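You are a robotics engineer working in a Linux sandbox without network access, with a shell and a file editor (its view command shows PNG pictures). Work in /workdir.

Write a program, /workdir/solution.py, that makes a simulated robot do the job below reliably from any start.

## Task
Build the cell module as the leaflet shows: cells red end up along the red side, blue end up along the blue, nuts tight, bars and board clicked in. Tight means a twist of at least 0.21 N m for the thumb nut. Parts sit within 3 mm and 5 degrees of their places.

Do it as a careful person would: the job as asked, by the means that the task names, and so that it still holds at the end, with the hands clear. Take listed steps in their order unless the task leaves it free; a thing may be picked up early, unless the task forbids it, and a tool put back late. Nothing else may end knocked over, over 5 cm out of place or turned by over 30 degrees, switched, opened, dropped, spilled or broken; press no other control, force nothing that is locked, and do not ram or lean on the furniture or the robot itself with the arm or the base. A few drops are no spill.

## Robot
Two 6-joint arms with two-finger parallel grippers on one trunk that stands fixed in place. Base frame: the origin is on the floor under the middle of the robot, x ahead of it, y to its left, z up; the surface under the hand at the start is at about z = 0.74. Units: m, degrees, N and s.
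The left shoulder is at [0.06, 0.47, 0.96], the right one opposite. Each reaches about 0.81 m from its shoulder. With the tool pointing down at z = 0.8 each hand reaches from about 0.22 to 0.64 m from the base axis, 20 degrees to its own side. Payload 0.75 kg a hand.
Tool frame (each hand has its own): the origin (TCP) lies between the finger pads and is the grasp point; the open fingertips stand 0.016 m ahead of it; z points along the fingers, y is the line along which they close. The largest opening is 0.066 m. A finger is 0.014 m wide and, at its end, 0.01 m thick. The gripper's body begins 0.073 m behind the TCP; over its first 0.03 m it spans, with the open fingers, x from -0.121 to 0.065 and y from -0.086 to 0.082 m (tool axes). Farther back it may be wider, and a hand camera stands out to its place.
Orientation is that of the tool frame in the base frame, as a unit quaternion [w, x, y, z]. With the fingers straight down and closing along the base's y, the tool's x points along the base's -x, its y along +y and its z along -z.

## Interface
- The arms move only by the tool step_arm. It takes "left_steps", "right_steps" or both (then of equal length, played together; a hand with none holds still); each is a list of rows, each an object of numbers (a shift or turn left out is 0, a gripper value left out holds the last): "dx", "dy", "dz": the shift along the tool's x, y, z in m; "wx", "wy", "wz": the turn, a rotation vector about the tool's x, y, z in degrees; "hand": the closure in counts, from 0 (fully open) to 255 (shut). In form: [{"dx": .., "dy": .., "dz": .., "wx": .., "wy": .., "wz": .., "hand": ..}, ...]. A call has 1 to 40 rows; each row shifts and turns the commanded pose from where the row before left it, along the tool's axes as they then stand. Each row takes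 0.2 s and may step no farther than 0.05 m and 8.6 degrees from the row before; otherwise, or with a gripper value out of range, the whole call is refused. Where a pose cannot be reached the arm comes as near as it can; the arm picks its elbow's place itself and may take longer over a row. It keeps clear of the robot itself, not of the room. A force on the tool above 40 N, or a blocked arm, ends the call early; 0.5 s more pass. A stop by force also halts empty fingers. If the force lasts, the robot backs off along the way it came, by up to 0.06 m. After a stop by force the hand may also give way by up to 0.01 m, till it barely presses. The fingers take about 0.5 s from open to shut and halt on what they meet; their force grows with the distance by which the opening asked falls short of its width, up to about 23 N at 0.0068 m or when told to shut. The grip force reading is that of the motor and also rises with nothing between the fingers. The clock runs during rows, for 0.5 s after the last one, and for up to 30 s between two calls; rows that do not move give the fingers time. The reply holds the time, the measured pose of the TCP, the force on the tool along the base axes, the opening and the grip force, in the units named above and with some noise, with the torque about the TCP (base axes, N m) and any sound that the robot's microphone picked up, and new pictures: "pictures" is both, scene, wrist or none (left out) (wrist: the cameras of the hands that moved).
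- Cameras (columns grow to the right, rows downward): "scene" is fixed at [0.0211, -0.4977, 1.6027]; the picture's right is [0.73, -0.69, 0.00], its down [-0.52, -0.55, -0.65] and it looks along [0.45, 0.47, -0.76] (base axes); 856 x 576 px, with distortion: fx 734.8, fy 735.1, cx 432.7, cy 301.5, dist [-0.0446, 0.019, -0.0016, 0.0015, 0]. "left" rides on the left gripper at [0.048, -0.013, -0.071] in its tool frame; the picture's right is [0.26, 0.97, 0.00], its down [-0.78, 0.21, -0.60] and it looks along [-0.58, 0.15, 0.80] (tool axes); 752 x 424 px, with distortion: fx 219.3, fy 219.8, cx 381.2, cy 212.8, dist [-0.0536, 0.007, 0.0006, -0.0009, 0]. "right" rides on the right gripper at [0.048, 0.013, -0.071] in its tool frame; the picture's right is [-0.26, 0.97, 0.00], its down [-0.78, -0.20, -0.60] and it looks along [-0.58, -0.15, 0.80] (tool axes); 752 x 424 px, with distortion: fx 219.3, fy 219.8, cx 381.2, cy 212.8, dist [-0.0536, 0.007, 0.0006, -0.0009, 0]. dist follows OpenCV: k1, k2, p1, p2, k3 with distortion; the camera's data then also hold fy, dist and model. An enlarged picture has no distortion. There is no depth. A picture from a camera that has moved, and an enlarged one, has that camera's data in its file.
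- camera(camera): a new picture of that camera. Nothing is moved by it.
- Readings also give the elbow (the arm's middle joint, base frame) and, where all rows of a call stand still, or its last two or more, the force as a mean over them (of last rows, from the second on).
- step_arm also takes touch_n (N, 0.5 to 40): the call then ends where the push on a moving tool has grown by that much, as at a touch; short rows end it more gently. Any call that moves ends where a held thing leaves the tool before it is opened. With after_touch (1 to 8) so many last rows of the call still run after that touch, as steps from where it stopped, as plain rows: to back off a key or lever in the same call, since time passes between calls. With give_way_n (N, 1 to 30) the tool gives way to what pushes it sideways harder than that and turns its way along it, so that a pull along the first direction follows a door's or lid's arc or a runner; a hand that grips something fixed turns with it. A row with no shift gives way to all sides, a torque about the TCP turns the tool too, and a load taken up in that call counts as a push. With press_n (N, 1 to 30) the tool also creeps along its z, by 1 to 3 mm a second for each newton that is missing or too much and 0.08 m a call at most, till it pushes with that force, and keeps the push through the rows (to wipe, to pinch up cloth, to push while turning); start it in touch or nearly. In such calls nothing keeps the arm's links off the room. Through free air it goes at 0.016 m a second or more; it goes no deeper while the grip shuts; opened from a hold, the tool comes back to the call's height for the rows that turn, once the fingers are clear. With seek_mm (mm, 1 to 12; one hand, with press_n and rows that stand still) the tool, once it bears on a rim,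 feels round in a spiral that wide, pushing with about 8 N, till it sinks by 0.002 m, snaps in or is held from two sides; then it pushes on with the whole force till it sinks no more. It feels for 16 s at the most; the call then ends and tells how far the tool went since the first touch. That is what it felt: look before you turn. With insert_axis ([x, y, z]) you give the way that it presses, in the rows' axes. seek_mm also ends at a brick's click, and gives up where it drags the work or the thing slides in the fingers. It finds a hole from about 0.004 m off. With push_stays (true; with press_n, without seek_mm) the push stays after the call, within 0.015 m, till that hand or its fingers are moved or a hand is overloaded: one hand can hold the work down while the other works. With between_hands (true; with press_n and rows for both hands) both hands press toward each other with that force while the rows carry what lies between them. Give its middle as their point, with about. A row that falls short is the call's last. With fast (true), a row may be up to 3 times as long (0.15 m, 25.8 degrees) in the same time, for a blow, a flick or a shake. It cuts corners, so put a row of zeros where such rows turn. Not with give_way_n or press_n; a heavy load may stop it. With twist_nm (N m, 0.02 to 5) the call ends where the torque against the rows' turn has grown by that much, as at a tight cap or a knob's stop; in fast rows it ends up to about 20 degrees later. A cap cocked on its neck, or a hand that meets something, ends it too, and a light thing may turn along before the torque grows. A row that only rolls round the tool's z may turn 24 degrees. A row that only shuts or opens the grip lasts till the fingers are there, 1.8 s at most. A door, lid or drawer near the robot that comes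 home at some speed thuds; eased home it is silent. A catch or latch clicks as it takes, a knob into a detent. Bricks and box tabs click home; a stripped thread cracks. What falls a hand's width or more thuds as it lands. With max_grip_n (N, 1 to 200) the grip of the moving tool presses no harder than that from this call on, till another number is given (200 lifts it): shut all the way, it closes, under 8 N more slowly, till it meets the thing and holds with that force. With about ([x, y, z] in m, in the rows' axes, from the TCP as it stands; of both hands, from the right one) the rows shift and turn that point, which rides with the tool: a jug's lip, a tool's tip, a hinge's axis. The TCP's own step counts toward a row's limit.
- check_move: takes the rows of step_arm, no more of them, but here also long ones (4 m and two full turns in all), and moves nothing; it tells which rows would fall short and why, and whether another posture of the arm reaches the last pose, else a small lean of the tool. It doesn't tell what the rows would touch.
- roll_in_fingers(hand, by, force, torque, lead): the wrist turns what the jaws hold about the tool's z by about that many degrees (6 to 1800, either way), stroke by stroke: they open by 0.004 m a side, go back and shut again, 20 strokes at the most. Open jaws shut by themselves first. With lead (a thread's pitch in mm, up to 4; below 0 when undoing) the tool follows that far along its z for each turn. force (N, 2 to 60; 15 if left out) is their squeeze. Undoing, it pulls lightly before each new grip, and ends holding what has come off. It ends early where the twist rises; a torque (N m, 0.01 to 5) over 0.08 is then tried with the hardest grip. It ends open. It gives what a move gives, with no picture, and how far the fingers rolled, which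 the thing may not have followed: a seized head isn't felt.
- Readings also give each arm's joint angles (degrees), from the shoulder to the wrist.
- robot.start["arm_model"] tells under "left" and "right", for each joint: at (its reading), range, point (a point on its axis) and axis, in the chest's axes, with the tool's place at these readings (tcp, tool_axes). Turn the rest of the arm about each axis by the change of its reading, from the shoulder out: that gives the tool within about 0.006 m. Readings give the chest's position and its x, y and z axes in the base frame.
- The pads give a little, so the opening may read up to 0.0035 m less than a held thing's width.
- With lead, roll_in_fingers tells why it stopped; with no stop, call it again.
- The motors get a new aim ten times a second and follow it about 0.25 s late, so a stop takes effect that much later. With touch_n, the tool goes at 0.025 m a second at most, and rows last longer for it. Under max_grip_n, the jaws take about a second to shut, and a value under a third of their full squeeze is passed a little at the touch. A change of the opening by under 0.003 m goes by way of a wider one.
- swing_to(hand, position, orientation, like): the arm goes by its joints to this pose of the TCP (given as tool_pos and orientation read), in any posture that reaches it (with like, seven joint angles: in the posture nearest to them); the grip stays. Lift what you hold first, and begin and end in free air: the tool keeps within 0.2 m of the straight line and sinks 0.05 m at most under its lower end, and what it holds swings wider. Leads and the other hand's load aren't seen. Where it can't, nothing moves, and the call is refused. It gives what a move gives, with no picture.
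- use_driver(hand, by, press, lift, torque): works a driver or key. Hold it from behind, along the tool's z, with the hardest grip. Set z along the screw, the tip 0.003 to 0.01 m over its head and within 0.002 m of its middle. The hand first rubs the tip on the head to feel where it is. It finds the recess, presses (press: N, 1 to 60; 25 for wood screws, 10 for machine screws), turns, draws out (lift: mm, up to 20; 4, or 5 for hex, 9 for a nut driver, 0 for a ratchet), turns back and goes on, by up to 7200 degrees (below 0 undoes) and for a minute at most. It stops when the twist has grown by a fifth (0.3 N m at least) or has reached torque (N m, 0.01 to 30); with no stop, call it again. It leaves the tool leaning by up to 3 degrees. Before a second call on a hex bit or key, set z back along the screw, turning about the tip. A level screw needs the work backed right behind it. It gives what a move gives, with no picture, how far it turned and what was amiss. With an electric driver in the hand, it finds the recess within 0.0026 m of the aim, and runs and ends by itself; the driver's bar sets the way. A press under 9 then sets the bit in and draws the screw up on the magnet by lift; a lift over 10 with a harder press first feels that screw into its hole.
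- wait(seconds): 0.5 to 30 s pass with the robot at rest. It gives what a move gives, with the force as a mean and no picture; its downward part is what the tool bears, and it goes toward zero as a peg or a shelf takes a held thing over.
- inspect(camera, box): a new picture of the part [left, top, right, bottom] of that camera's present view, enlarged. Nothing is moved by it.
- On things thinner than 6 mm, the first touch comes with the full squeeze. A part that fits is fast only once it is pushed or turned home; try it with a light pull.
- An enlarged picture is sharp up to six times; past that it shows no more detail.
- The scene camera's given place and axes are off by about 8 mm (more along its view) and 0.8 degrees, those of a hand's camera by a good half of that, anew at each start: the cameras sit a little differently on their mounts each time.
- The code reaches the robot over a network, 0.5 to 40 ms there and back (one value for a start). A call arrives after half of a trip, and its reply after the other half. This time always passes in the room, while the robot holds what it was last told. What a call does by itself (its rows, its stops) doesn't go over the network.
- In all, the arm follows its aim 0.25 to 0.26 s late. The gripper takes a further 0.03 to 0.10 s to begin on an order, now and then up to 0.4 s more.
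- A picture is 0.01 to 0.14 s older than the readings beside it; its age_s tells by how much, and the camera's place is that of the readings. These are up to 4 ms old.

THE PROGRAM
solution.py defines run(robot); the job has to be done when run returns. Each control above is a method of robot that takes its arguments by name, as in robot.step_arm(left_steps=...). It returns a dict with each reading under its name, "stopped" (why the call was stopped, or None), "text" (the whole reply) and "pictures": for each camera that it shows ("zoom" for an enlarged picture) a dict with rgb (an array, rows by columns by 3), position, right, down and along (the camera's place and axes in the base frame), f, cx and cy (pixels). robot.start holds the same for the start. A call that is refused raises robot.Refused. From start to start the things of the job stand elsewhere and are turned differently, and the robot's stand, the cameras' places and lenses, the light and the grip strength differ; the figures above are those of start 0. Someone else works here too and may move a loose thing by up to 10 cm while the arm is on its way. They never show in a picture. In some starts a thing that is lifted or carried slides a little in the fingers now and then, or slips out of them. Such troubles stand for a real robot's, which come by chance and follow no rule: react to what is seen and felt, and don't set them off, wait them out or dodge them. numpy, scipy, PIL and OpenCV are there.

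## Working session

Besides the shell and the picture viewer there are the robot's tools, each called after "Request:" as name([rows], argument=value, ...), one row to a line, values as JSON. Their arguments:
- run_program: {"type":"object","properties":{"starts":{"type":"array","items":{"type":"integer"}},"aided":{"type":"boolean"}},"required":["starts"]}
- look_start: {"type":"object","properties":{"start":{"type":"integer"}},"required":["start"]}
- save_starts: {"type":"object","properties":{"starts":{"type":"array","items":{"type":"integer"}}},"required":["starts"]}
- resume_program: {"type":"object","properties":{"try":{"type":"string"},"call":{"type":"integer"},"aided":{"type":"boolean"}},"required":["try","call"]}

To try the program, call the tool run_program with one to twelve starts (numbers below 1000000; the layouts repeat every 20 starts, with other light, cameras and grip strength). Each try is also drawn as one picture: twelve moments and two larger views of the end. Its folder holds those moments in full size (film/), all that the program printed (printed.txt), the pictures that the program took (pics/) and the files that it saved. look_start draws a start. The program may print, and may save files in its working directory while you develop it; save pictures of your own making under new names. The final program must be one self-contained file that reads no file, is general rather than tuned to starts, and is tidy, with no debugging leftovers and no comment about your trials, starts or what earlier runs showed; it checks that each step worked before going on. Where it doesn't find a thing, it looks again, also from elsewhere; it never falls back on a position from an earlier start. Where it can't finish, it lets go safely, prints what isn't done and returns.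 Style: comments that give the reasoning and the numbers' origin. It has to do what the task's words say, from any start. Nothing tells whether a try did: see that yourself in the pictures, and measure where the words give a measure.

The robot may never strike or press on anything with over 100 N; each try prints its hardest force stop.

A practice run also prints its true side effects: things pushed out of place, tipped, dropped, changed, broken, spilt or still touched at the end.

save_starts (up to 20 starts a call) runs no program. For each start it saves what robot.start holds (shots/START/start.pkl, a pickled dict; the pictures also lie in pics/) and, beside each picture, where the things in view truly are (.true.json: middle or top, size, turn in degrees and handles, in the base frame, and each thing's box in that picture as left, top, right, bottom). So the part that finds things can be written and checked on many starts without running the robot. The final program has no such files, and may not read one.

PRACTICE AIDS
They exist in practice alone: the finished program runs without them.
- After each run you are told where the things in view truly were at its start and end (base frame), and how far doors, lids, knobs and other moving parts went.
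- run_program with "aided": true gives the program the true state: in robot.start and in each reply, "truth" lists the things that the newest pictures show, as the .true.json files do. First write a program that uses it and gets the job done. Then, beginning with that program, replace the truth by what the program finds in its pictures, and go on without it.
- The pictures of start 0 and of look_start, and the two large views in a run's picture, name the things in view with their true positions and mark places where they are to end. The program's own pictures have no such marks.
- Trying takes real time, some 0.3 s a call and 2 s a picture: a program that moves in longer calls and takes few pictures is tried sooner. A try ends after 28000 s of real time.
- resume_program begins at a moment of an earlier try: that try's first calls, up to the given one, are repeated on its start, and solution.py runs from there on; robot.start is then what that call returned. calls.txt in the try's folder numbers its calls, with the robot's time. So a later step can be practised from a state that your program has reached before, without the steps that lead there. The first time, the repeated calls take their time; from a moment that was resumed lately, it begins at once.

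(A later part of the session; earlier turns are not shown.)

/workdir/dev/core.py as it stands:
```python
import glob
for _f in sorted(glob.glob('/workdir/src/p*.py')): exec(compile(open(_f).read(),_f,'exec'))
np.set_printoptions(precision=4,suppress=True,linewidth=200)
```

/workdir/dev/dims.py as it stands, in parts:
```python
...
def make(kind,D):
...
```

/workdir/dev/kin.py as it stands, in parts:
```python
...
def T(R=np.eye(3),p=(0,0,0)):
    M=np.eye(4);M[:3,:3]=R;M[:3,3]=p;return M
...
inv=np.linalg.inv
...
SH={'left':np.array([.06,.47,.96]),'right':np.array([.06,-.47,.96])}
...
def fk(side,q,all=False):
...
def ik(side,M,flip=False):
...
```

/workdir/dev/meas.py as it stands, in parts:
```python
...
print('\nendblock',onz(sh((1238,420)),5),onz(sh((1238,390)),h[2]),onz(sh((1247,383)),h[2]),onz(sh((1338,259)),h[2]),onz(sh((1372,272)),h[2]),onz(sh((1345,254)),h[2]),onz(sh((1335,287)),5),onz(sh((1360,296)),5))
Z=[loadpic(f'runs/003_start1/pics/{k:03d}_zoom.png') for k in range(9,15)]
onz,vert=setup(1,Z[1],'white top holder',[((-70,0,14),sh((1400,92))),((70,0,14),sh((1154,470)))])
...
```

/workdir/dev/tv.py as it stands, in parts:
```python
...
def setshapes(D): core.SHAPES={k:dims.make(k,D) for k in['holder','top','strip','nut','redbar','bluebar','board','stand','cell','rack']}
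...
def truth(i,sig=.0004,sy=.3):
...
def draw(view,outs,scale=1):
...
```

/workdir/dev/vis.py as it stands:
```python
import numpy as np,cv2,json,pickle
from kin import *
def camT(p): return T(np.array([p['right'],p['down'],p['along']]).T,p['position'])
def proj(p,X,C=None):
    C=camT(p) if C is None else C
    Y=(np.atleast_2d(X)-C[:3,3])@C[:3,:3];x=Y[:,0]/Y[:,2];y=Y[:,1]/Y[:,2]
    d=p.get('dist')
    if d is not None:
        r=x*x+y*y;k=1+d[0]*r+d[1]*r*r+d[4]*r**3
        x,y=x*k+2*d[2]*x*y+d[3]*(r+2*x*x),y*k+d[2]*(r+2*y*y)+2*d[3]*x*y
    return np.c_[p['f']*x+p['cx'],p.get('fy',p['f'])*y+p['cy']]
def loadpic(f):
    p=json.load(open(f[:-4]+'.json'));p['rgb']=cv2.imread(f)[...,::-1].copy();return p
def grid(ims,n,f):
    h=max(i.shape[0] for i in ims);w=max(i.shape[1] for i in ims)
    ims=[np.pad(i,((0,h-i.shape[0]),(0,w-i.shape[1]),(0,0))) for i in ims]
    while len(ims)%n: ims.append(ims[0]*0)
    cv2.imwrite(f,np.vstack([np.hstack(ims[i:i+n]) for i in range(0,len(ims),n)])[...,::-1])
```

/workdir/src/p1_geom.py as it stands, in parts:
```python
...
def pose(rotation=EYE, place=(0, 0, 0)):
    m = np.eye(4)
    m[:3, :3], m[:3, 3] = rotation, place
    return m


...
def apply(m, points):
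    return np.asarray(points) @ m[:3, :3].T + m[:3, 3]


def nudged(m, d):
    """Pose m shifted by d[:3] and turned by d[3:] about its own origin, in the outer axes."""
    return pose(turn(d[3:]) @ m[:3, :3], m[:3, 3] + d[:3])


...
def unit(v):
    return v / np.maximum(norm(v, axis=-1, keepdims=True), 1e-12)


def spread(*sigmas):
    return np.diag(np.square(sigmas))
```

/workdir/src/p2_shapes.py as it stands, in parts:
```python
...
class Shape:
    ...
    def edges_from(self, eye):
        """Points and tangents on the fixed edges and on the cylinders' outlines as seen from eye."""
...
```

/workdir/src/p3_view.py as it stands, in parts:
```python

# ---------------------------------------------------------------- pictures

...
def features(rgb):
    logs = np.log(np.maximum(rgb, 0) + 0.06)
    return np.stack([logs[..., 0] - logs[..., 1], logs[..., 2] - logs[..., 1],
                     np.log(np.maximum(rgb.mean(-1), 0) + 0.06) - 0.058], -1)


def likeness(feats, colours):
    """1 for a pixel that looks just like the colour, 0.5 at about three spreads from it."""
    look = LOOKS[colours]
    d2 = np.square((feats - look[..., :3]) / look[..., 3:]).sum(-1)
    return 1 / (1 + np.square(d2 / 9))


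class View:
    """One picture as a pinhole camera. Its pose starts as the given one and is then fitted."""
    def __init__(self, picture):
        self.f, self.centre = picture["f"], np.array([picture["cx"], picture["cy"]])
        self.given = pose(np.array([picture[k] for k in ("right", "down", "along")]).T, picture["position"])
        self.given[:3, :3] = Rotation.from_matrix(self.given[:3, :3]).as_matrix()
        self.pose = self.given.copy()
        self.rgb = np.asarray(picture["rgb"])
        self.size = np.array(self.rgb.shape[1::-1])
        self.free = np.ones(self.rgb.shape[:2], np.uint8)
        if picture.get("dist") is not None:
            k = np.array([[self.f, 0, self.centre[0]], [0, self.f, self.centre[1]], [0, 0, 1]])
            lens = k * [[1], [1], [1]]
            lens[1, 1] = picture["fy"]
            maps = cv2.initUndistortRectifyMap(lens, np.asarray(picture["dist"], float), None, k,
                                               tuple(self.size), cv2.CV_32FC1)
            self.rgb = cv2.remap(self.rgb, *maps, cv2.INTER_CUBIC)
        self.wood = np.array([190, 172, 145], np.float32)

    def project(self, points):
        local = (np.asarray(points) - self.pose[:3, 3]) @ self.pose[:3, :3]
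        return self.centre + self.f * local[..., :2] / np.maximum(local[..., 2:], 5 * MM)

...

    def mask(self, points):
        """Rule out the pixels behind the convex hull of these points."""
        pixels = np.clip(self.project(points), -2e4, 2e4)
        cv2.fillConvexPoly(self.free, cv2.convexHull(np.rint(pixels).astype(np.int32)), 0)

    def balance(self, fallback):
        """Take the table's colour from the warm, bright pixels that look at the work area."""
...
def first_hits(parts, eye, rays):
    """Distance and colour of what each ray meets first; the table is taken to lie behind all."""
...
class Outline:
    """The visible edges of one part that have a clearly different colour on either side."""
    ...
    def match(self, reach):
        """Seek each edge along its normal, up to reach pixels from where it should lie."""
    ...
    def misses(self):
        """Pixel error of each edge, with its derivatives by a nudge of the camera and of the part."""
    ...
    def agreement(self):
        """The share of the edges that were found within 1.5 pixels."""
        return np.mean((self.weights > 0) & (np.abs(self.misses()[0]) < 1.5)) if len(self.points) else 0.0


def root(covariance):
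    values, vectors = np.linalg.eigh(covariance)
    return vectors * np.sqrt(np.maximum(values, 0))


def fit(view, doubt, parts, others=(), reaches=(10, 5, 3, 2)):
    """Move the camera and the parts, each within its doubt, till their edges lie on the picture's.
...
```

View /workdir/v/a.png

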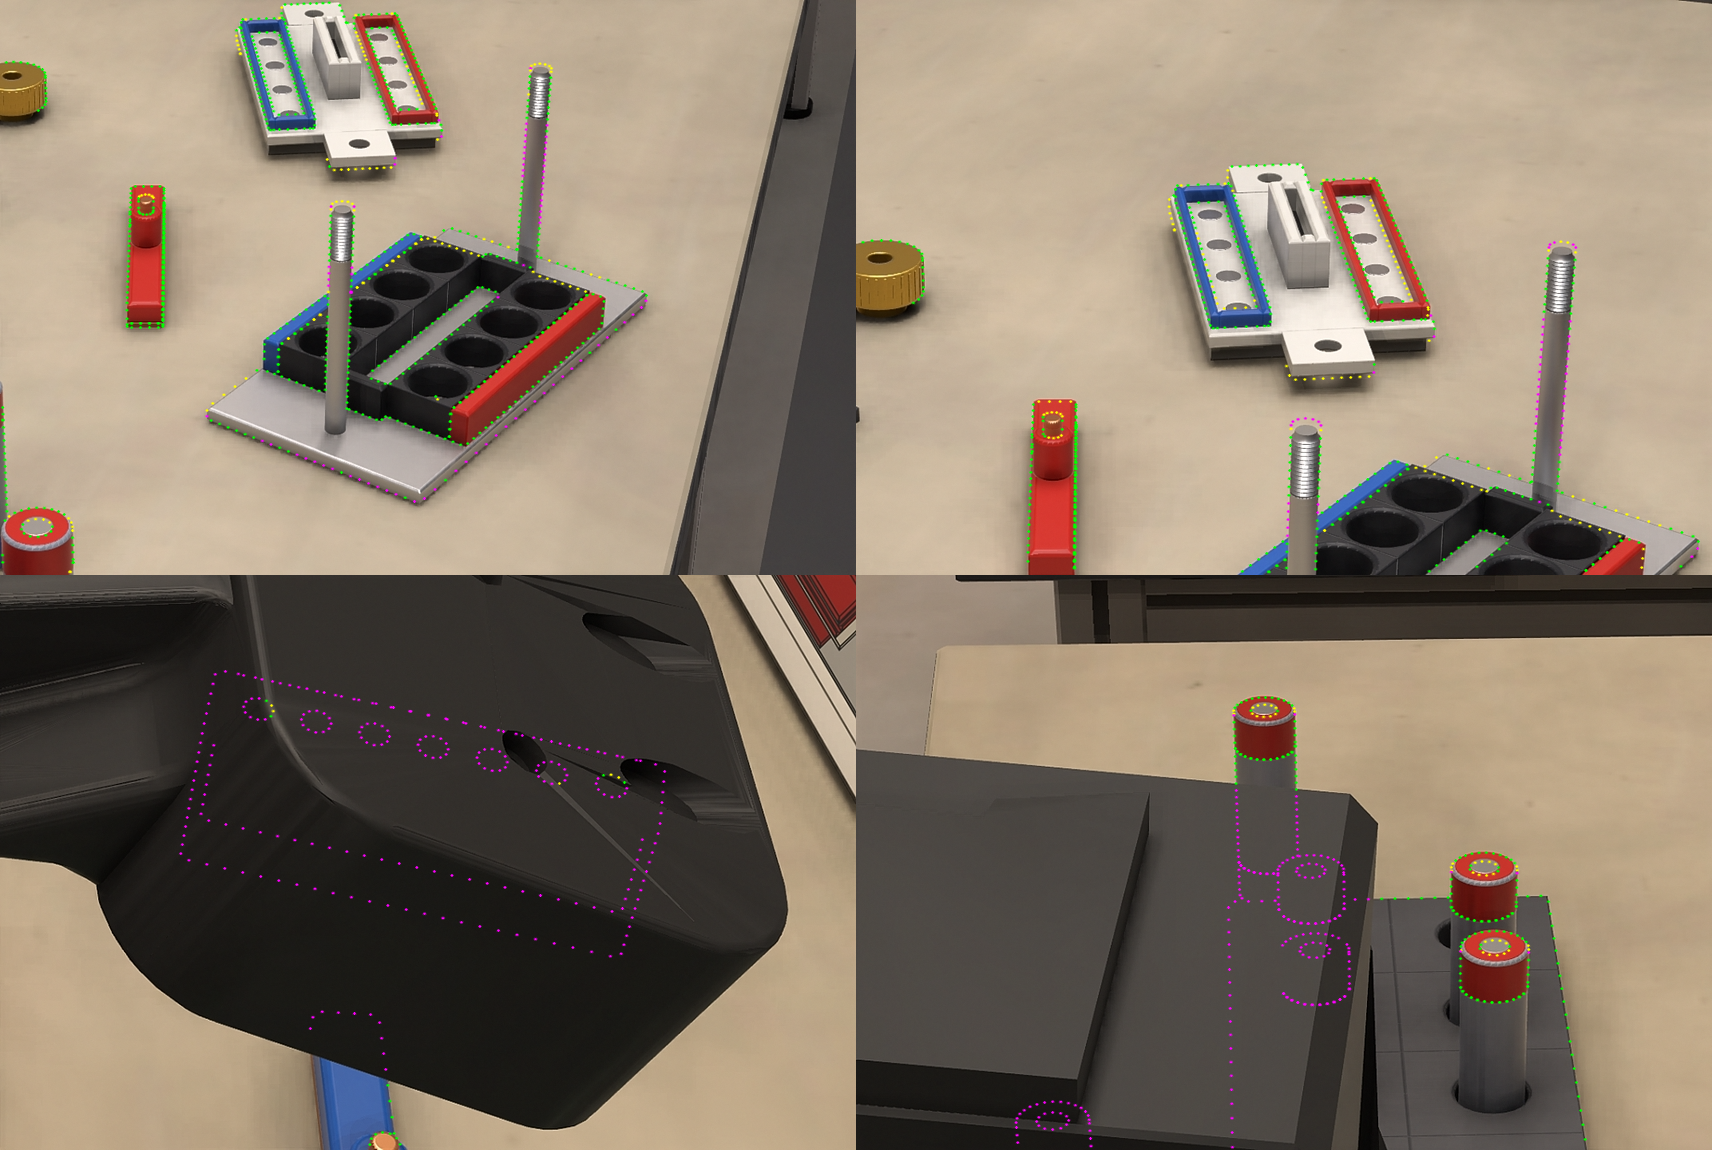

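```bash
cd /workdir; cat >> src/p3_view.py <<'E'


def swatches(view, part, parts, rng, count=8):
    """A few visible points of each colour of the part and of the table round it."""
    eye = view.pose[:3, 3]
    near = apply(part.pose, part.shape.points[rng.integers(len(part.shape.points), size=350)])
    rays = unit(near + rng.normal(0, 4 * MM, near.shape) - eye)
    depth, colour = first_hits([part], eye, rays)
    clear = first_hits(parts, eye, rays)[0] >= depth
    depth = np.where(colour == WOOD, (TABLE - eye[2]) / np.minimum(rays[:, 2], -0.05), depth)
    clear &= (rays @ view.pose[:3, 2] > 0.3) & (colour != HIDDEN)
    k = np.concatenate([np.flatnonzero(clear & (colour == c))[:count] for c in range(HIDDEN)])
    return eye + rays[k] * depth[k, None], colour[k]


def align(view, doubt, parts, others=(), move=None):
    """Rough search by colour, for errors too large for the edges: it moves the camera within its
    doubt, or the part given as move. Draws guesses, keeps the best, and draws again round them."""
    rng = np.random.default_rng(0)
    found = [swatches(view, p, list(parts) + list(others), rng) for p in parts]
    points = np.concatenate([f[0] for f in found] + [np.empty((0, 3))])
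    colours = np.concatenate([f[1] for f in found] + [np.empty(0, int)])
    if len(points) < 8:
        return
    weights = np.where((colours >= RED) & (colours <= PAD), 1.0, 0.4)
    body, basis = move or view, root(doubt)
    sign = 1 if move else -1
    arms = points - body.pose[:3, 3]
    mean, width = np.zeros(6), np.eye(6) * 1.2
    for blur, draws in ((5, 2500), (3, 700), (2, 500), (1, 400)):
        maps = view.colour_maps(blur)
        x = mean + rng.normal(size=(draws, 6)) @ width.T
        d = sign * x @ basis.T
        moved = Rotation.from_rotvec(d[:, 3:]).as_matrix() @ arms.T
        at = view.project(moved.transpose(0, 2, 1) + body.pose[:3, 3] + d[:, None, :3])
        score = view.look_up(maps, at, colours) @ weights / weights.sum() - 0.004 * np.square(x).sum(1)
        best = x[np.argsort(-score)[:16]]
        mean = best[:4].mean(0) if blur < 5 else best[0]
        width = root(np.cov(best.T) * 0.7 + np.eye(6) * 0.002 * blur ** 2)
    body.pose = nudged(body.pose, basis @ mean)
E
python3 - <<'E'
s=open('/workdir/src/p3_view.py').read()
s=s.replace('''    def mask(self, points):''','''    def colour_maps(self, blur):
        """For each colour a half-size picture of how much it looks like it; unseen places are neutral."""
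        if self.maps is None:
            small = cv2.resize(self.rgb, None, fx=0.5, fy=0.5, interpolation=cv2.INTER_AREA)
            feats = features(small / self.wood)
            self.maps = np.stack([likeness(feats, c) for c in range(HIDDEN)], -1)
            self.maps[cv2.resize(self.free, small.shape[1::-1], interpolation=cv2.INTER_NEAREST) == 0] = 0.3
            self.maps[[0, -1]] = self.maps[:, [0, -1]] = 0.3
        return cv2.GaussianBlur(self.maps, (0, 0), blur / 2, borderType=cv2.BORDER_REPLICATE)

    @staticmethod
    def look_up(maps, pixels, colours):
        at = np.clip(pixels / 2 + 0.25, 0, np.array(maps.shape[1::-1]) - 1).astype(np.int32)
        return maps[at[..., 1], at[..., 0], colours]

    def mask(self, points):''').replace('''        self.wood = np.array([190, 172, 145], np.float32)
''','''        self.wood = np.array([190, 172, 145], np.float32)
        self.maps = None
''')
open('/workdir/src/p3_view.py','w').write(s)
E
cat >> dev/tv.py <<'E'
def fmask(v,tool,op):
    for k in(-1,1):
        s=np.array([-.003,.075]);P=[(a*(.007+.27*t),k*(op/2+y),.016-t) for t in s for a in(-1,1) for y in(-.0015,.003+.45*max(t,0))]
        v.mask(apply(tool,P))
        P=[(x,k*(op/2+y),z) for x,z in((.028,-.025),(.034,-.045),(0,-.07),(-.03,-.06)) for y in(-.001,.042)]
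        v.mask(apply(tool,P))
E
cat > dev/t2.py <<'E'
from tv import *
g,FD=pickle.load(open('dev/fing.pkl','rb'));out=[];ims=[]
for i in (1,4,9,12):
    L=pickle.load(open(f'runs/005_start{i}/log.pkl','rb'))
    for n,e in enumerate(x for x in L if x['tag']=='rand'):
        s=e['side'];parts=truth(i);v=View(e['pic']);Tr=kin.pose(e['read'],s);X=nudged(inv(Tr)@v.given,FD[f'{i}{s}'])
        fmask(v,v.pose@inv(X),e['read'][s+'_grip_width']);v.balance(v.wood);t=time.time()
        D=spread(.008,.008,.008,.045,.045,.045)
        align(v,D,parts);t1=time.time()-t
        o,c,_=fit(v,D,parts,reaches=(10,6,4,3,2))
        N=np.array([len(x.points) for x in o]);ag=np.array([x.agreement() for x in o])@N/max(N.sum(),1);d=gap(v.pose,v.given)
        if i==4: print(i,s,n,f'{t1:.2f} {time.time()-t:.2f} n{N.sum()} ag{ag:.2f}',(d[:3]*1e3).round(1),(d[3:]/DEG).round(1),(np.sqrt(np.diag(c))*[1e3,1e3,1e3,57,57,57]).round(2))
        out.append(dict(i=i,e=e,pose=v.pose,cov=c,ag=ag,n=N.sum(),X=X,given=v.given,free=v.free))
        if i==4 and n in(1,6,18,22): ims.append(draw(v,o))
print(np.round([x['ag'] for x in out],2))
pickle.dump(out,open('dev/views.pkl','wb'));grid(ims,2,'v/a.png')
E
python3 dev/t2.py
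```

```text
4 left 0 0.49 0.88 n593 ag0.88 [-3.8 -5.8  6.9] [ 0.2 -1.6 -1.2] [0.47 0.47 0.34 0.09 0.1  0.06]
4 left 1 0.51 0.89 n735 ag0.90 [-3.8 -6.3  3.4] [-1.  -1.2 -0.7] [0.86 0.8  0.7  0.14 0.18 0.08]
4 left 2 0.50 1.03 n796 ag0.90 [-1.4 -9.   7. ] [-0.4 -0.5 -1.2] [0.87 0.58 0.51 0.07 0.17 0.06]
4 left 3 0.55 1.14 n1205 ag0.85 [-3.1 -0.8  6.1] [-0.6 -0.8 -1.3] [0.49 0.22 0.32 0.03 0.12 0.03]
4 left 4 0.65 1.10 n729 ag0.92 [-7.5 -0.8  7. ] [ 0.  -1.9 -1.1] [0.72 0.4  0.59 0.07 0.11 0.04]
4 left 5 0.31 0.70 n376 ag0.94 [-8.8 -2.1  6.4] [-0.1 -1.5 -1.4] [0.54 0.4  0.57 0.08 0.12 0.07]
4 left 6 0.47 1.02 n956 ag0.93 [-5.9  0.6  4.4] [-0.5 -1.5 -1.1] [0.5  0.31 0.37 0.06 0.08 0.05]
4 left 7 0.62 1.00 n460 ag0.90 [-9.8  0.5  5.3] [ 0.2 -2.1 -1.2] [1.12 0.65 1.06 0.12 0.15 0.11]
4 left 8 0.55 1.05 n957 ag0.94 [-11.8  -3.6   3.4] [-0.7 -2.1 -1.4] [0.65 0.6  0.59 0.09 0.13 0.06]
4 left 9 0.54 0.94 n568 ag0.90 [-7.3 -3.5  5.2] [-0.2 -2.1 -1.1] [0.41 0.3  0.24 0.05 0.11 0.05]
4 left 10 0.57 1.15 n1558 ag0.90 [-9.1 -2.3  6.7] [-0.9 -1.7 -1.2] [0.41 0.54 0.47 0.07 0.07 0.05]
4 left 11 0.64 1.17 n944 ag0.91 [-7.9 -2.4  4.3] [-0.2 -2.1 -1.2] [0.54 0.47 0.42 0.09 0.12 0.05]
4 left 12 0.37 0.80 n825 ag0.93 [-3.2 -0.2  5. ] [-1.1 -0.8 -1.2] [0.57 0.52 0.64 0.08 0.11 0.06]
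4 left 13 0.51 0.89 n722 ag0.91 [-2.1 -5.1  4.2] [-0.7 -1.4 -1.1] [0.51 0.46 0.27 0.09 0.12 0.08]
4 left 14 0.46 0.95 n1211 ag0.90 [-5.9 -0.1  3.9] [-1.4 -1.5 -0.6] [0.72 0.69 0.76 0.09 0.15 0.07]
4 left 15 0.64 0.88 n136 ag0.88 [-1.3  2.8  5.1] [-0.4 -0.6 -1.4] [1.38 1.86 2.13 0.38 0.2  0.12]
4 right 16 0.64 1.08 n640 ag0.97 [-5.7  1.2  6.4] [-0.1 -1.8 -0.9] [0.8  1.05 1.   0.14 0.16 0.08]
4 right 17 0.46 0.78 n324 ag0.97 [-5.   0.5  5.1] [-0.6 -1.6 -0.9] [0.92 1.13 0.74 0.23 0.2  0.1 ]
4 right 18 0.48 0.98 n997 ag0.90 [-5.3 -7.3  4.2] [ 0.9 -0.1 -0.4] [0.92 0.68 0.97 0.1  0.12 0.09]
4 right 19 0.64 0.96 n457 ag0.94 [-2.8 -1.9  7.8] [-0.3 -1.  -1.4] [0.93 0.54 0.63 0.12 0.16 0.08]
4 right 20 0.57 0.90 n420 ag0.94 [-5.9 -2.1  3.8] [-0.4 -1.5 -1.2] [1.35 1.56 1.61 0.22 0.26 0.11]
4 right 21 0.61 1.26 n1343 ag0.93 [-5.3 -3.3  5. ] [ 0.1 -1.2 -1.3] [0.69 0.49 0.54 0.05 0.12 0.05]
4 right 22 0.66 1.16 n1118 ag0.93 [-6.2 -0.4  4.8] [-0.9 -0.7 -1.4] [0.87 0.49 0.48 0.07 0.15 0.07]
4 right 23 0.59 1.15 n1060 ag0.90 [ 0.7 -4.1  7. ] [ 0.6  0.3 -0.6] [0.73 0.44 0.38 0.09 0.15 0.07]
4 right 24 0.60 1.20 n1282 ag0.93 [-7.2 -1.4  6.1] [-0.3 -0.4 -1.3] [0.56 0.45 0.33 0.05 0.09 0.04]
4 right 25 0.69 1.48 n1390 ag0.87 [-3.  -3.6  6.6] [ 0.1 -1.3 -1.1] [0.5  0.27 0.31 0.04 0.09 0.03]
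4 right 26 0.49 0.97 n848 ag0.84 [-3.7 -4.9  6. ] [ 0.2 -0.7 -1.2] [0.59 0.24 0.37 0.05 0.11 0.05]
4 right 27 0.65 1.49 n1515 ag0.85 [-2.9 -3.5  7.3] [ 0.1 -1.1 -1.2] [0.73 0.3  0.5  0.05 0.11 0.03]
4 right 28 0.32 0.59 n370 ag0.96 [-5.5  0.2  6.4] [ 0.2 -1.2 -0.8] [1.07 1.51 0.48 0.32 0.2  0.12]
4 right 29 0.58 1.02 n970 ag0.91 [-8.  -2.8  5.3] [ 0.  -1.3 -1.4] [0.65 0.53 0.37 0.09 0.12 0.06]
4 right 30 0.41 0.66 n287 ag0.98 [-8.7  4.7  4.7] [-0.4 -1.1 -1. ] [1.89 2.25 0.82 0.39 0.32 0.12]
4 right 31 0.60 1.04 n785 ag0.91 [-4.8 -0.9  6.3] [-0.6 -1.6 -1.3] [0.72 0.61 0.46 0.08 0.13 0.06]
[0.89 0.92 0.88 0.92 0.94 0.91 0.92 0.88 0.91 0.92 0.87 0.91 0.94 0.96 0.89 0.84 0.87 0.91 0.9  0.9  0.93 0.92 0.91 0.91 0.92 0.88 0.9  0.99 0.95 0.71 0.93 0.87 0.88 0.9  0.9  0.85 0.92 0.94 0.93
 0.9  0.94 0.9  0.9  0.91 0.93 0.91 0.9  0.88 0.97 0.97 0.9  0.94 0.94 0.93 0.93 0.9  0.93 0.87 0.84 0.85 0.96 0.91 0.98 0.91 0.9  0.89 0.9  0.81 0.91 0.95 0.93 0.83 0.92 0.89 0.86 0.86 0.78 0.87
 0.87 0.   0.82 0.   0.86 0.93 0.89 0.88 0.91 0.93 0.89 0.31 0.93 0.84 0.   0.72 0.9  0.81 0.84 0.87 0.83 0.62 0.91 0.82 0.9  0.93 0.15 0.92 0.88 0.96 0.92 0.89 0.88 0.89 0.99 0.93 0.92 0.93 0.91
 0.94 0.91 0.89 0.91 0.94 0.93 0.96 0.96 0.9  0.91 0.91]
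```

View /workdir/v/a.png

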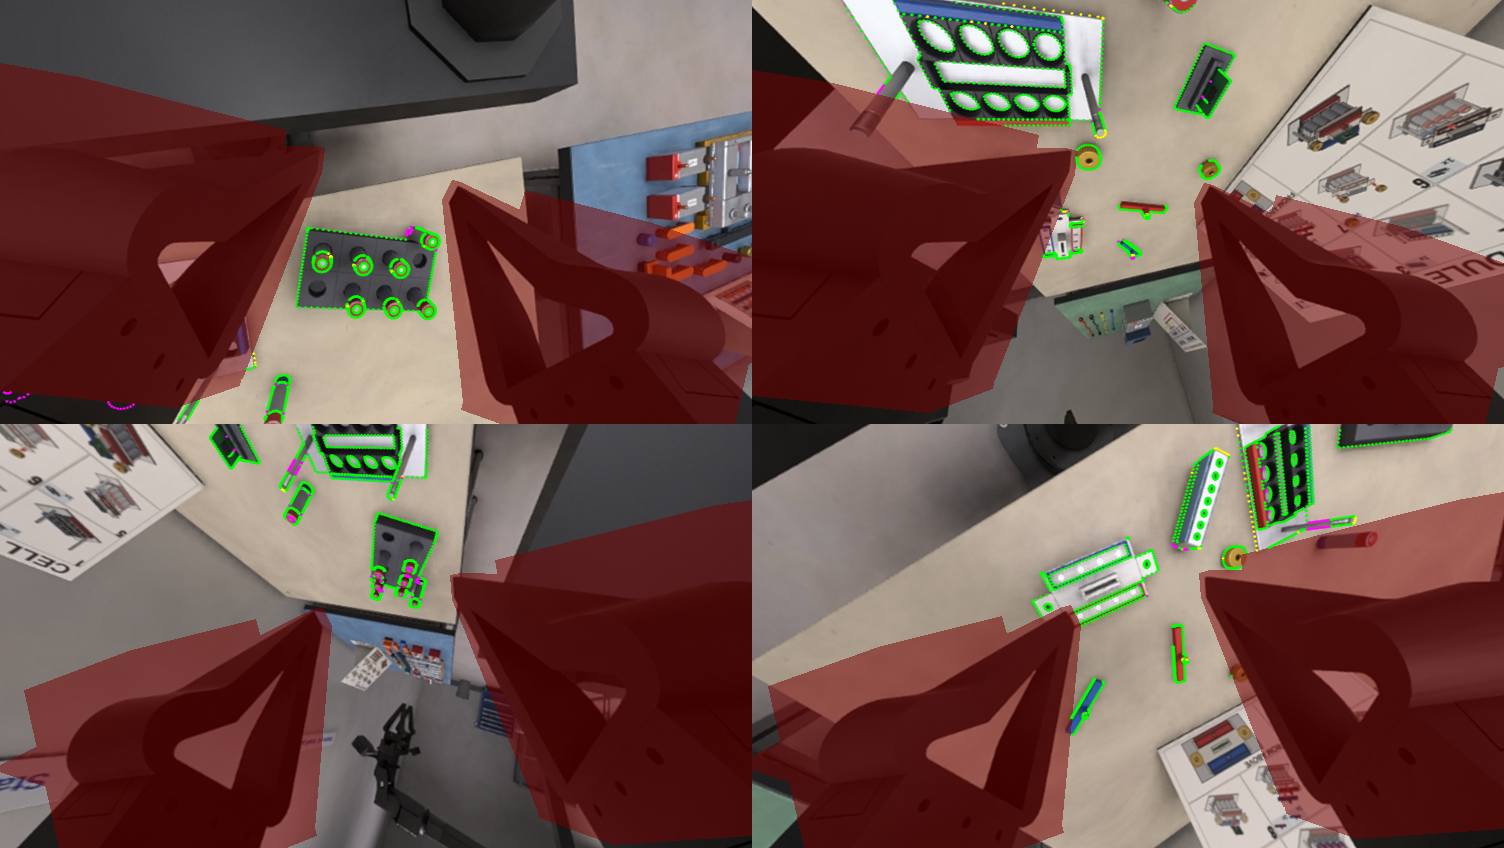

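```bash
cd /workdir; python3 - <<'E'
s=open('dev/tv.py').read()
s=s.replace("((.028,-.025),(.034,-.045),(0,-.07),(-.03,-.06)) for y in(-.001,.042)","((.021,-.028),(.029,-.040),(.03,-.06),(0,-.07),(-.03,-.06)) for y in(-.001,.036)")
open('dev/tv.py','w').write(s)
E
cat > dev/t3.py <<'E'
from tv import *
V=pickle.load(open('dev/views.pkl','rb'));D=copy.deepcopy(dims.D0)
PT={i:truth(i) for i in(1,4,9,12)};P0={i:[p.pose.copy() for p in PT[i]] for i in PT}
views=[]
for x in V:
    if x['ag']<.8: continue
    v=View(x['e']['pic']);v.pose=x['pose'];fmask(v,v.pose@inv(x['X']),.066);v.balance(v.wood);views.append((x['i'],v,x))
for i in PT:
    L=pickle.load(open(f'runs/005_start{i}/log.pkl','rb'));pics=[e['pic'] for e in L if e['side']=='scene']
    v=View(pickle.load(open(f'shots/{i}/start.pkl','rb'))['pictures']['scene']);v.balance(v.wood);DD=spread(.012,.012,.012,.014,.014,.014)
    align(v,DD,truth(i));fit(v,DD,truth(i))
    for p in pics[1:]+([loadpic(f'runs/003_start1/pics/{k:03d}_zoom.png') for k in range(9,15)] if i==1 else []):
        z=View(p);z.pose=v.pose.copy();z.balance(v.wood);fit(z,DD*.01,truth(i),reaches=(6,4,3));views.append((i,z,None))
keys=[(k,n) for k in D for n in D[k]];K=len(keys)
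def sk(kind): return {'redbar':'bar','bluebar':'bar'}.get(kind,kind)
for it in range(3):
    setshapes(D);pert={}
    for kind in core.SHAPES:
        for n in D[sk(kind)]:
            E=copy.deepcopy(D);E[sk(kind)][n]+=1e-4;pert[kind,n]=dims.make(kind,E)
    po={};o=K+1
    for i in PT:
        for j,p in enumerate(PT[i]): p.shape=core.SHAPES[p.kind];po[i,j]=o;o+=3
    N=o+6*len(views);H=np.zeros((N,N));b=np.zeros(N);samples={c:[] for c in range(14)};tot=[]
    for vi,(i,v,_) in enumerate(views):
        for j,p in enumerate(PT[i]):
            ol=Outline(v,p,PT[i]);ol.match(4 if it==0 else 3)
            if len(ol.points)<10 or ol.agreement()<.5: continue
            m,Jc,Jp=ol.misses();eye=apply(inv(p.pose),v.pose[:3,3]);Jd=[];ki=[]
            base=p.shape.edges_from(eye)[0]
            for n in D[sk(p.kind)]:
                q=pert[p.kind,n].edges_from(eye)[0]
                if len(q)!=len(base): continue
                Jd.append((((q-base)[ol.index]@p.pose[:3,:3].T)*Jp[:,:3]).sum(1)/1e-4);ki.append(keys.index((sk(p.kind),n)))
            pol=np.tanh(LOOKS[ol.colours[:,0],2]-LOOKS[ol.colours[:,1],2])
            J=np.c_[np.array(Jd).T,pol,Jp[:,[0,1,5]],Jc];k=np.r_[ki,K,po[i,j]+np.arange(3),o+6*vi+np.arange(6)]
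            w=ol.weights/(1+(m/1.0)**2)/.5**2*.3
            H[np.ix_(k,k)]+=J.T@(J*w[:,None]);b[k]+=J.T@(w*m);tot.append(m[ol.weights>0])
            g=(ol.weights>0)&(abs(m)<1.5)|(ol.weights==0)
            u=v.project(apply(p.pose,ol.points))[g]
            if len(u):
              for s,c in((-2.5,0),(2.5,1)):
                f=features(v.colours((u+s*ol.normals[g])[None]))[0]
                for col in set(ol.colours[g,c]): samples[col].append(f[ol.colours[g,c]==col])
    for a,(k,n) in enumerate(keys): H[a,a]+=1;b[a]+=dims.D0[k][n]-D[k][n]
    H[K,K]+=1
    for (i,j),a in po.items():
        p=PT[i][j];w=1/np.maximum(np.diag(p.doubt)[[0,1,5]],1e-9);H[a:a+3,a:a+3]+=np.diag(w);b[a:a+3]+=w*gap(P0[i][j],p.pose)[[0,1,5]]
    for vi,(i,v,x) in enumerate(views): a=o+6*vi;H[a:a+6,a:a+6]+=np.eye(6)*(1e4 if x else 1e6)
    C=inv(H);x=C@b
    for a,(k,n) in enumerate(keys): D[k][n]=round(float(D[k][n]+x[a]),3)
    for (i,j),a in po.items(): PT[i][j].pose=nudged(PT[i][j].pose,np.array([x[a],x[a+1],0,0,0,x[a+2]]))
    for vi,(i,v,e) in enumerate(views):
        a=o+6*vi;v.pose=nudged(v.pose,x[a:a+6])
        if e: e['pose']=v.pose;e['cov']=inv(H[a:a+6,a:a+6])
    print(it,'bias',x[K],'med',np.median(abs(np.concatenate(tot))))
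for k in D: print(k,' '.join(f"{n}={D[k][n]:.1f}"+('?' if C[keys.index((k,n)),keys.index((k,n))]>.05 else '') for n in D[k]))
for c in range(13):
    f=np.concatenate(samples[c]);q=np.percentile(f,[5,50,95],axis=0);print(c,len(f),q[1].round(2),q[0].round(2),q[2].round(2))
pickle.dump(V,open('dev/views2.pkl','wb'));pickle.dump(D,open('dev/D.pkl','wb'))
E
python3 dev/t3.py
```

```text
0 bias 0.057332916312350296 med 0.37838194554822185
1 bias 0.16419614917128078 med 0.20744534726472416
2 bias 0.20299861877713588 med 0.20365272127538603
holder bx=84.6 by=44.7 bz=5.7 rx=52.2 ry0=10.4 ry1=38.1 rz=18.8 sy=44.5 sx=51.9 sz=18.8 ex0=50.5 ex1=55.9 hx0=13.0 hx1=39.0 hy=24.0 hr=11.0 tx=70.0 tr=3.8 tz=95.3
top px=57.6 py=38.8 pz0=12.1 pz1=12.8 kx=51.2? ky=37.2 ex=81.7 ey=13.8 hx=69.9 hr=4.5 fx1=53.4 fx0=50.3 fy0=17.0 fy1=20.0 fy2=35.0 fy3=37.9 fz=17.7 ox=25.1? oy=6.8 oz=31.5? lx=20.8? ly=2.2?
strip x=48.7 y=8.9 z=43.7 px=48.1 py=12.4 pz0=17.9 pz1=39.0 pitch=13.3 r=3.3
nut r=15.3 z0=5.4 z1=18.3 cr=13.0 hr=4.5?
bar x=50.0 y=7.0 z0=3.0 z1=10.4 pr=6.4 pz=25.6 tr=2.6 tz=30.5
board x=20.0 y=2.1 z=34.9 cx=7.9 cy=4.0 cz0=9.0? cz1=28.3?
stand x=34.1 y=20.1 z=4.9 sx=26.1 sy=8.0 sz=15.0
cell r=10.2 z0=13.1 z1=55.4 z=69.3 br=4.6
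rack x=100.4 y=55.2 z=21.5 hr=11.7?
0 61269 [ 0.   -0.   -0.12] [-0.01 -0.02 -0.57] [0.03 0.03 0.03]
1 37142 [ 0.84  0.03 -0.6 ] [ 0.33 -0.1  -1.27] [ 1.11  0.14 -0.29]
2 19487 [-0.31  0.56 -0.55] [-0.54  0.24 -1.28] [-0.06  0.7  -0.24]
3 5670 [ 0.15 -0.58 -0.46] [ 0.08 -0.71 -0.83] [ 0.21 -0.43  0.05]
4 2414 [-0.61 -0.35 -1.2 ] [-0.77 -0.45 -1.49] [-0.3  -0.17 -0.58]
5 2828 [-0.23  0.23 -0.53] [-0.26  0.08 -0.77] [-0.06  0.27 -0.14]
6 21661 [-0.03  0.14 -1.18] [-0.1  -0.02 -2.11] [ 0.12  0.22 -0.63]
7 14569 [-0.04  0.14 -0.74] [-0.08  0.03 -1.5 ] [ 0.02  0.17 -0.54]
8 14931 [-0.02  0.12 -0.68] [-0.05  0.06 -1.  ] [ 0.08  0.19 -0.46]
9 35681 [-0.06  0.13  0.08] [-0.09  0.02 -0.62] [0.01 0.17 0.4 ]
10 12309 [-0.05  0.1   0.09] [-0.07  0.08 -0.23] [-0.01  0.13  0.28]
11 2690 [ 0.27 -0.13 -0.65] [ 0.02 -0.4  -1.09] [ 0.67  0.21 -0.02]
12 4225 [-0.04  0.13 -0.8 ] [-0.07  0.09 -0.99] [ 0.    0.17 -0.32]
```

```bash
cd /workdir; cat > dev/t4.py <<'E'
from tv import *
V=[x for x in pickle.load(open('dev/views2.pkl','rb')) if x['ag']>=.8]
AX=[2,1,1,2,1,2]
def jac(F,p): return np.array([np.r_[np.cross(F[j][:3,AX[j]],p-F[j][:3,3]),F[j][:3,AX[j]]] for j in range(6)]).T
def grav(F):
    ms=[(1,(0.02,0,.2),.8),(2,(0,0,.1),.3),(3,(0,0,.05),.4),(4,(0,0,.05),.1),(5,(-.015,0,0),.6)];t=np.zeros(6)
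    for l,c,m in ms:
        t[:l+1]+=(jac(F,apply(F[l],c))[2]*-9.81*m)[:l+1]
    return t
def design(x,opts):
    e=x['e'];s=e['side'];Tr=kin.pose(e['read'],s);q=kin.ik(s,Tr);F=kin.fk(s,q,True);p=x['given'][:3,3];J=jac(F,p);R=Tr[:3,:3]
    qc=kin.ik(s,e['cmd']);tau=grav(F);cols=[];sig=[]
    M=np.zeros((6,6));M[:3,:3]=R;M[3:,3:]=R
    if 'mount' in opts: cols+=list(M.T);sig+=[.004]*3+[.01]*3
    if 'off' in opts: cols+=list(J.T);sig+=[.04]*6
    if 'grav' in opts: cols+=[J[:,j]*tau[j] for j in range(1,6)];sig+=[.01,.01,.03,.03,.1]
    if 'sgn' in opts: cols+=[J[:,j]*np.tanh(tau[j]/.03) for j in range(3,6)];sig+=[.02]*3
    if 'dir' in opts: cols+=[J[:,j]*np.tanh((qc-q)[j]/.002) for j in range(6)];sig+=[.01]*6
    if 'scale' in opts: cols+=[J[:,j]*(q[j]-[-.7 if s=='left' else .7,.5,1.3,0,1.3,0][j]) for j in range(6)];sig+=[.02]*6
    if 'base' in opts: cols+=[np.r_[a,0,0,0] for a in EYE]+[np.r_[np.cross(a,p-kin.SH[s]),a] for a in EYE[:2]];sig+=[.01]*3+[.02]*2
    if 'worldrot' in opts: cols+=[np.r_[np.cross(a,p-Tr[:3,3]),a] for a in EYE];sig+=[.05]*3
    return np.array(cols).T,np.array(sig)
if __name__=='__main__':
  for opts in(['mount'],['mount','worldrot'],['mount','off'],['mount','off','grav'],['mount','off','grav','sgn'],['mount','off','grav','dir'],['mount','off','grav','scale'],['mount','off','grav','base'],['mount','off','grav','base','sgn','scale','dir']):
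    print(opts);allr=[]
    for i in(1,4,9,12):
      for s in('left','right'):
        X=[x for x in V if x['i']==i and x['e']['side']==s];A=[];y=[];W=[]
        for x in X:
            a,sig=design(x,opts);A.append(a);y.append(gap(x['pose'],x['given']));W.append(inv(x['cov']+spread(*[.0005]*3,*[.002]*3)))
        def solve(skip):
            H=np.diag(1/sig**2)+sum(a.T@w@a for n,(a,w) in enumerate(zip(A,W)) if n!=skip);return np.linalg.solve(H,sum(a.T@w@b for n,(a,w,b) in enumerate(zip(A,W,y)) if n!=skip))
        r=np.array([y[n]-A[n]@solve(n) for n in range(len(X))]);allr.append(r);th=solve(-1)
        if opts in(['mount','off','grav'],['mount','off','grav','sgn']): print(' ',i,s[0],(th[:3]*1e3).round(1),(th[3:6]/DEG).round(1),(th[6:12]/DEG).round(1),(th[12:]/DEG).round(2),(np.median(abs(r),0)*1.48*[1e3,1e3,1e3,57,57,57]).round(2))
    r=np.concatenate(allr);print('   LOO rms',(np.median(abs(r),0)*1.48*[1e3,1e3,1e3,57,57,57]).round(2))
E
python3 dev/t4.py
```

```text
['mount']
   LOO rms [3.03 1.92 1.45 0.7  1.06 0.37]
['mount', 'worldrot']
   LOO rms [2.14 2.31 1.18 0.33 0.28 0.26]
['mount', 'off']
   LOO rms [0.91 0.91 0.69 0.16 0.14 0.09]
['mount', 'off', 'grav']
  1 l [-0.3  1.2  3.6] [ 0.2 -0.2  0.2] [ 0.5  0.5 -1.  -0.5  1.   2.2] [-0.03  0.23 -0.14 -0.23 -0.72] [0.5  1.1  0.35 0.13 0.12 0.08]
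  1 r [-1.3  1.4  0.1] [ 0.  -0.2 -0.1] [ 0.9 -0.3  0.8 -1.3 -0.9 -0.2] [ 0.01 -0.18  0.52 -0.01  0.69] [1.23 0.71 0.58 0.15 0.12 0.06]
  4 l [ 2.8 -2.9 -5.1] [ 0.1 -0.2  0.1] [-0.7 -0.9  0.7  0.5 -1.6  0.3] [ 0.06  0.03 -0.59 -0.06  0.37] [1.64 2.4  0.88 0.17 0.27 0.15]
  4 r [ 4.1  0.4 -6.2] [ 0.2 -0.4  0.1] [ 0.3 -0.7  0.8 -0.7 -0.8  1.5] [ 0.03  0.01 -0.05  0.13  0.13] [0.4  0.76 0.45 0.09 0.09 0.05]
  9 l [ 2.4  0.  -2.7] [0.4 0.2 0.3] [ 1.2  1.7 -1.9 -1.3  3.4  3.8] [-0.1   0.18 -0.58 -0.47 -0.99] [1.49 2.13 0.95 0.48 0.33 0.15]
  9 r [-0.8 -1.1 -3. ] [-0.2  0.2  0.2] [ 0.2  0.4 -0.1 -0.4  0.4  3. ] [-0.02 -0.07 -0.27  0.2  -1.19] [0.78 0.69 0.69 0.07 0.1  0.1 ]
  12 l [ 1.4 -1.1  3.2] [-0.3 -0.2 -0. ] [-1.2  0.  -0.1  2.9 -1.2 -2.3] [0.03 0.05 0.62 0.23 1.23] [1.28 1.14 0.63 0.16 0.18 0.09]
  12 r [0.1 6.3 0.4] [ 0.1  0.2 -0.1] [ 0.8  0.6 -0.7 -2.3  0.5  0.4] [-0.03 -0.03 -0.16  0.07 -1.05] [0.92 0.56 0.28 0.1  0.16 0.1 ]
   LOO rms [0.91 1.04 0.59 0.15 0.15 0.09]
['mount', 'off', 'grav', 'sgn']
  1 l [-0.4  1.2  3.5] [ 0.2 -0.2  0.2] [ 0.5  0.5 -1.  -0.5  1.   2.2] [-0.03  0.23 -0.71 -0.12  1.15  0.1  -0.03 -0.11] [0.51 1.09 0.31 0.12 0.13 0.07]
  1 r [-1.4  1.5  0.1] [ 0.  -0.2 -0.1] [ 0.9 -0.3  0.8 -1.3 -0.9 -0.2] [ 0.01 -0.19  0.47  0.12 -1.25  0.   -0.03  0.08] [1.24 0.56 0.56 0.18 0.14 0.06]
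  4 l [ 2.8 -2.8 -5.1] [ 0.1 -0.2  0.1] [-0.7 -0.9  0.7  0.5 -1.6  0.3] [ 0.06  0.03 -0.14 -0.56  0.52 -0.07  0.17 -0.  ] [1.61 2.35 0.89 0.2  0.25 0.11]
  4 r [ 4.1  0.4 -6.2] [ 0.2 -0.4  0.1] [ 0.3 -0.7  0.8 -0.7 -0.8  1.5] [ 0.03  0.01 -0.04  0.16 -2.07 -0.   -0.01  0.1 ] [0.4  0.74 0.48 0.1  0.09 0.05]
  9 l [ 2.4 -0.  -2.7] [0.4 0.2 0.3] [ 1.2  1.7 -1.8 -1.3  3.5  3.8] [-0.11  0.16 -0.14 -0.92 -0.74 -0.04  0.13 -0.  ] [1.25 2.21 0.94 0.47 0.35 0.13]
  9 r [-0.8 -1.1 -2.9] [-0.2  0.2  0.2] [ 0.2  0.3 -0.1 -0.4  0.4  3. ] [-0.02 -0.06 -0.57  0.35 -2.63  0.04 -0.03  0.08] [0.74 0.72 0.65 0.09 0.09 0.11]
  12 l [ 1.4 -1.1  3.2] [-0.3 -0.2 -0. ] [-1.2  0.  -0.1  2.9 -1.2 -2.3] [ 0.03  0.05  1.1   0.27  0.66 -0.09 -0.01  0.03] [1.23 1.   0.65 0.2  0.15 0.1 ]
  12 r [0.  6.3 0.4] [ 0.1  0.2 -0.1] [ 0.8  0.6 -0.8 -2.3  0.5  0.4] [-0.03 -0.01 -0.66 -0.11 -1.18  0.08  0.03 -0.01] [0.92 0.7  0.27 0.1  0.14 0.1 ]
   LOO rms [0.92 1.08 0.58 0.15 0.15 0.08]
['mount', 'off', 'grav', 'dir']
   LOO rms [0.92 1.01 0.59 0.15 0.16 0.09]
['mount', 'off', 'grav', 'scale']
   LOO rms [0.84 0.82 0.64 0.14 0.13 0.1 ]
['mount', 'off', 'grav', 'base']
   LOO rms [0.55 0.49 0.41 0.08 0.11 0.06]
['mount', 'off', 'grav', 'base', 'sgn', 'scale', 'dir']
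   LOO rms [0.48 0.39 0.49 0.09 0.13 0.07]
```

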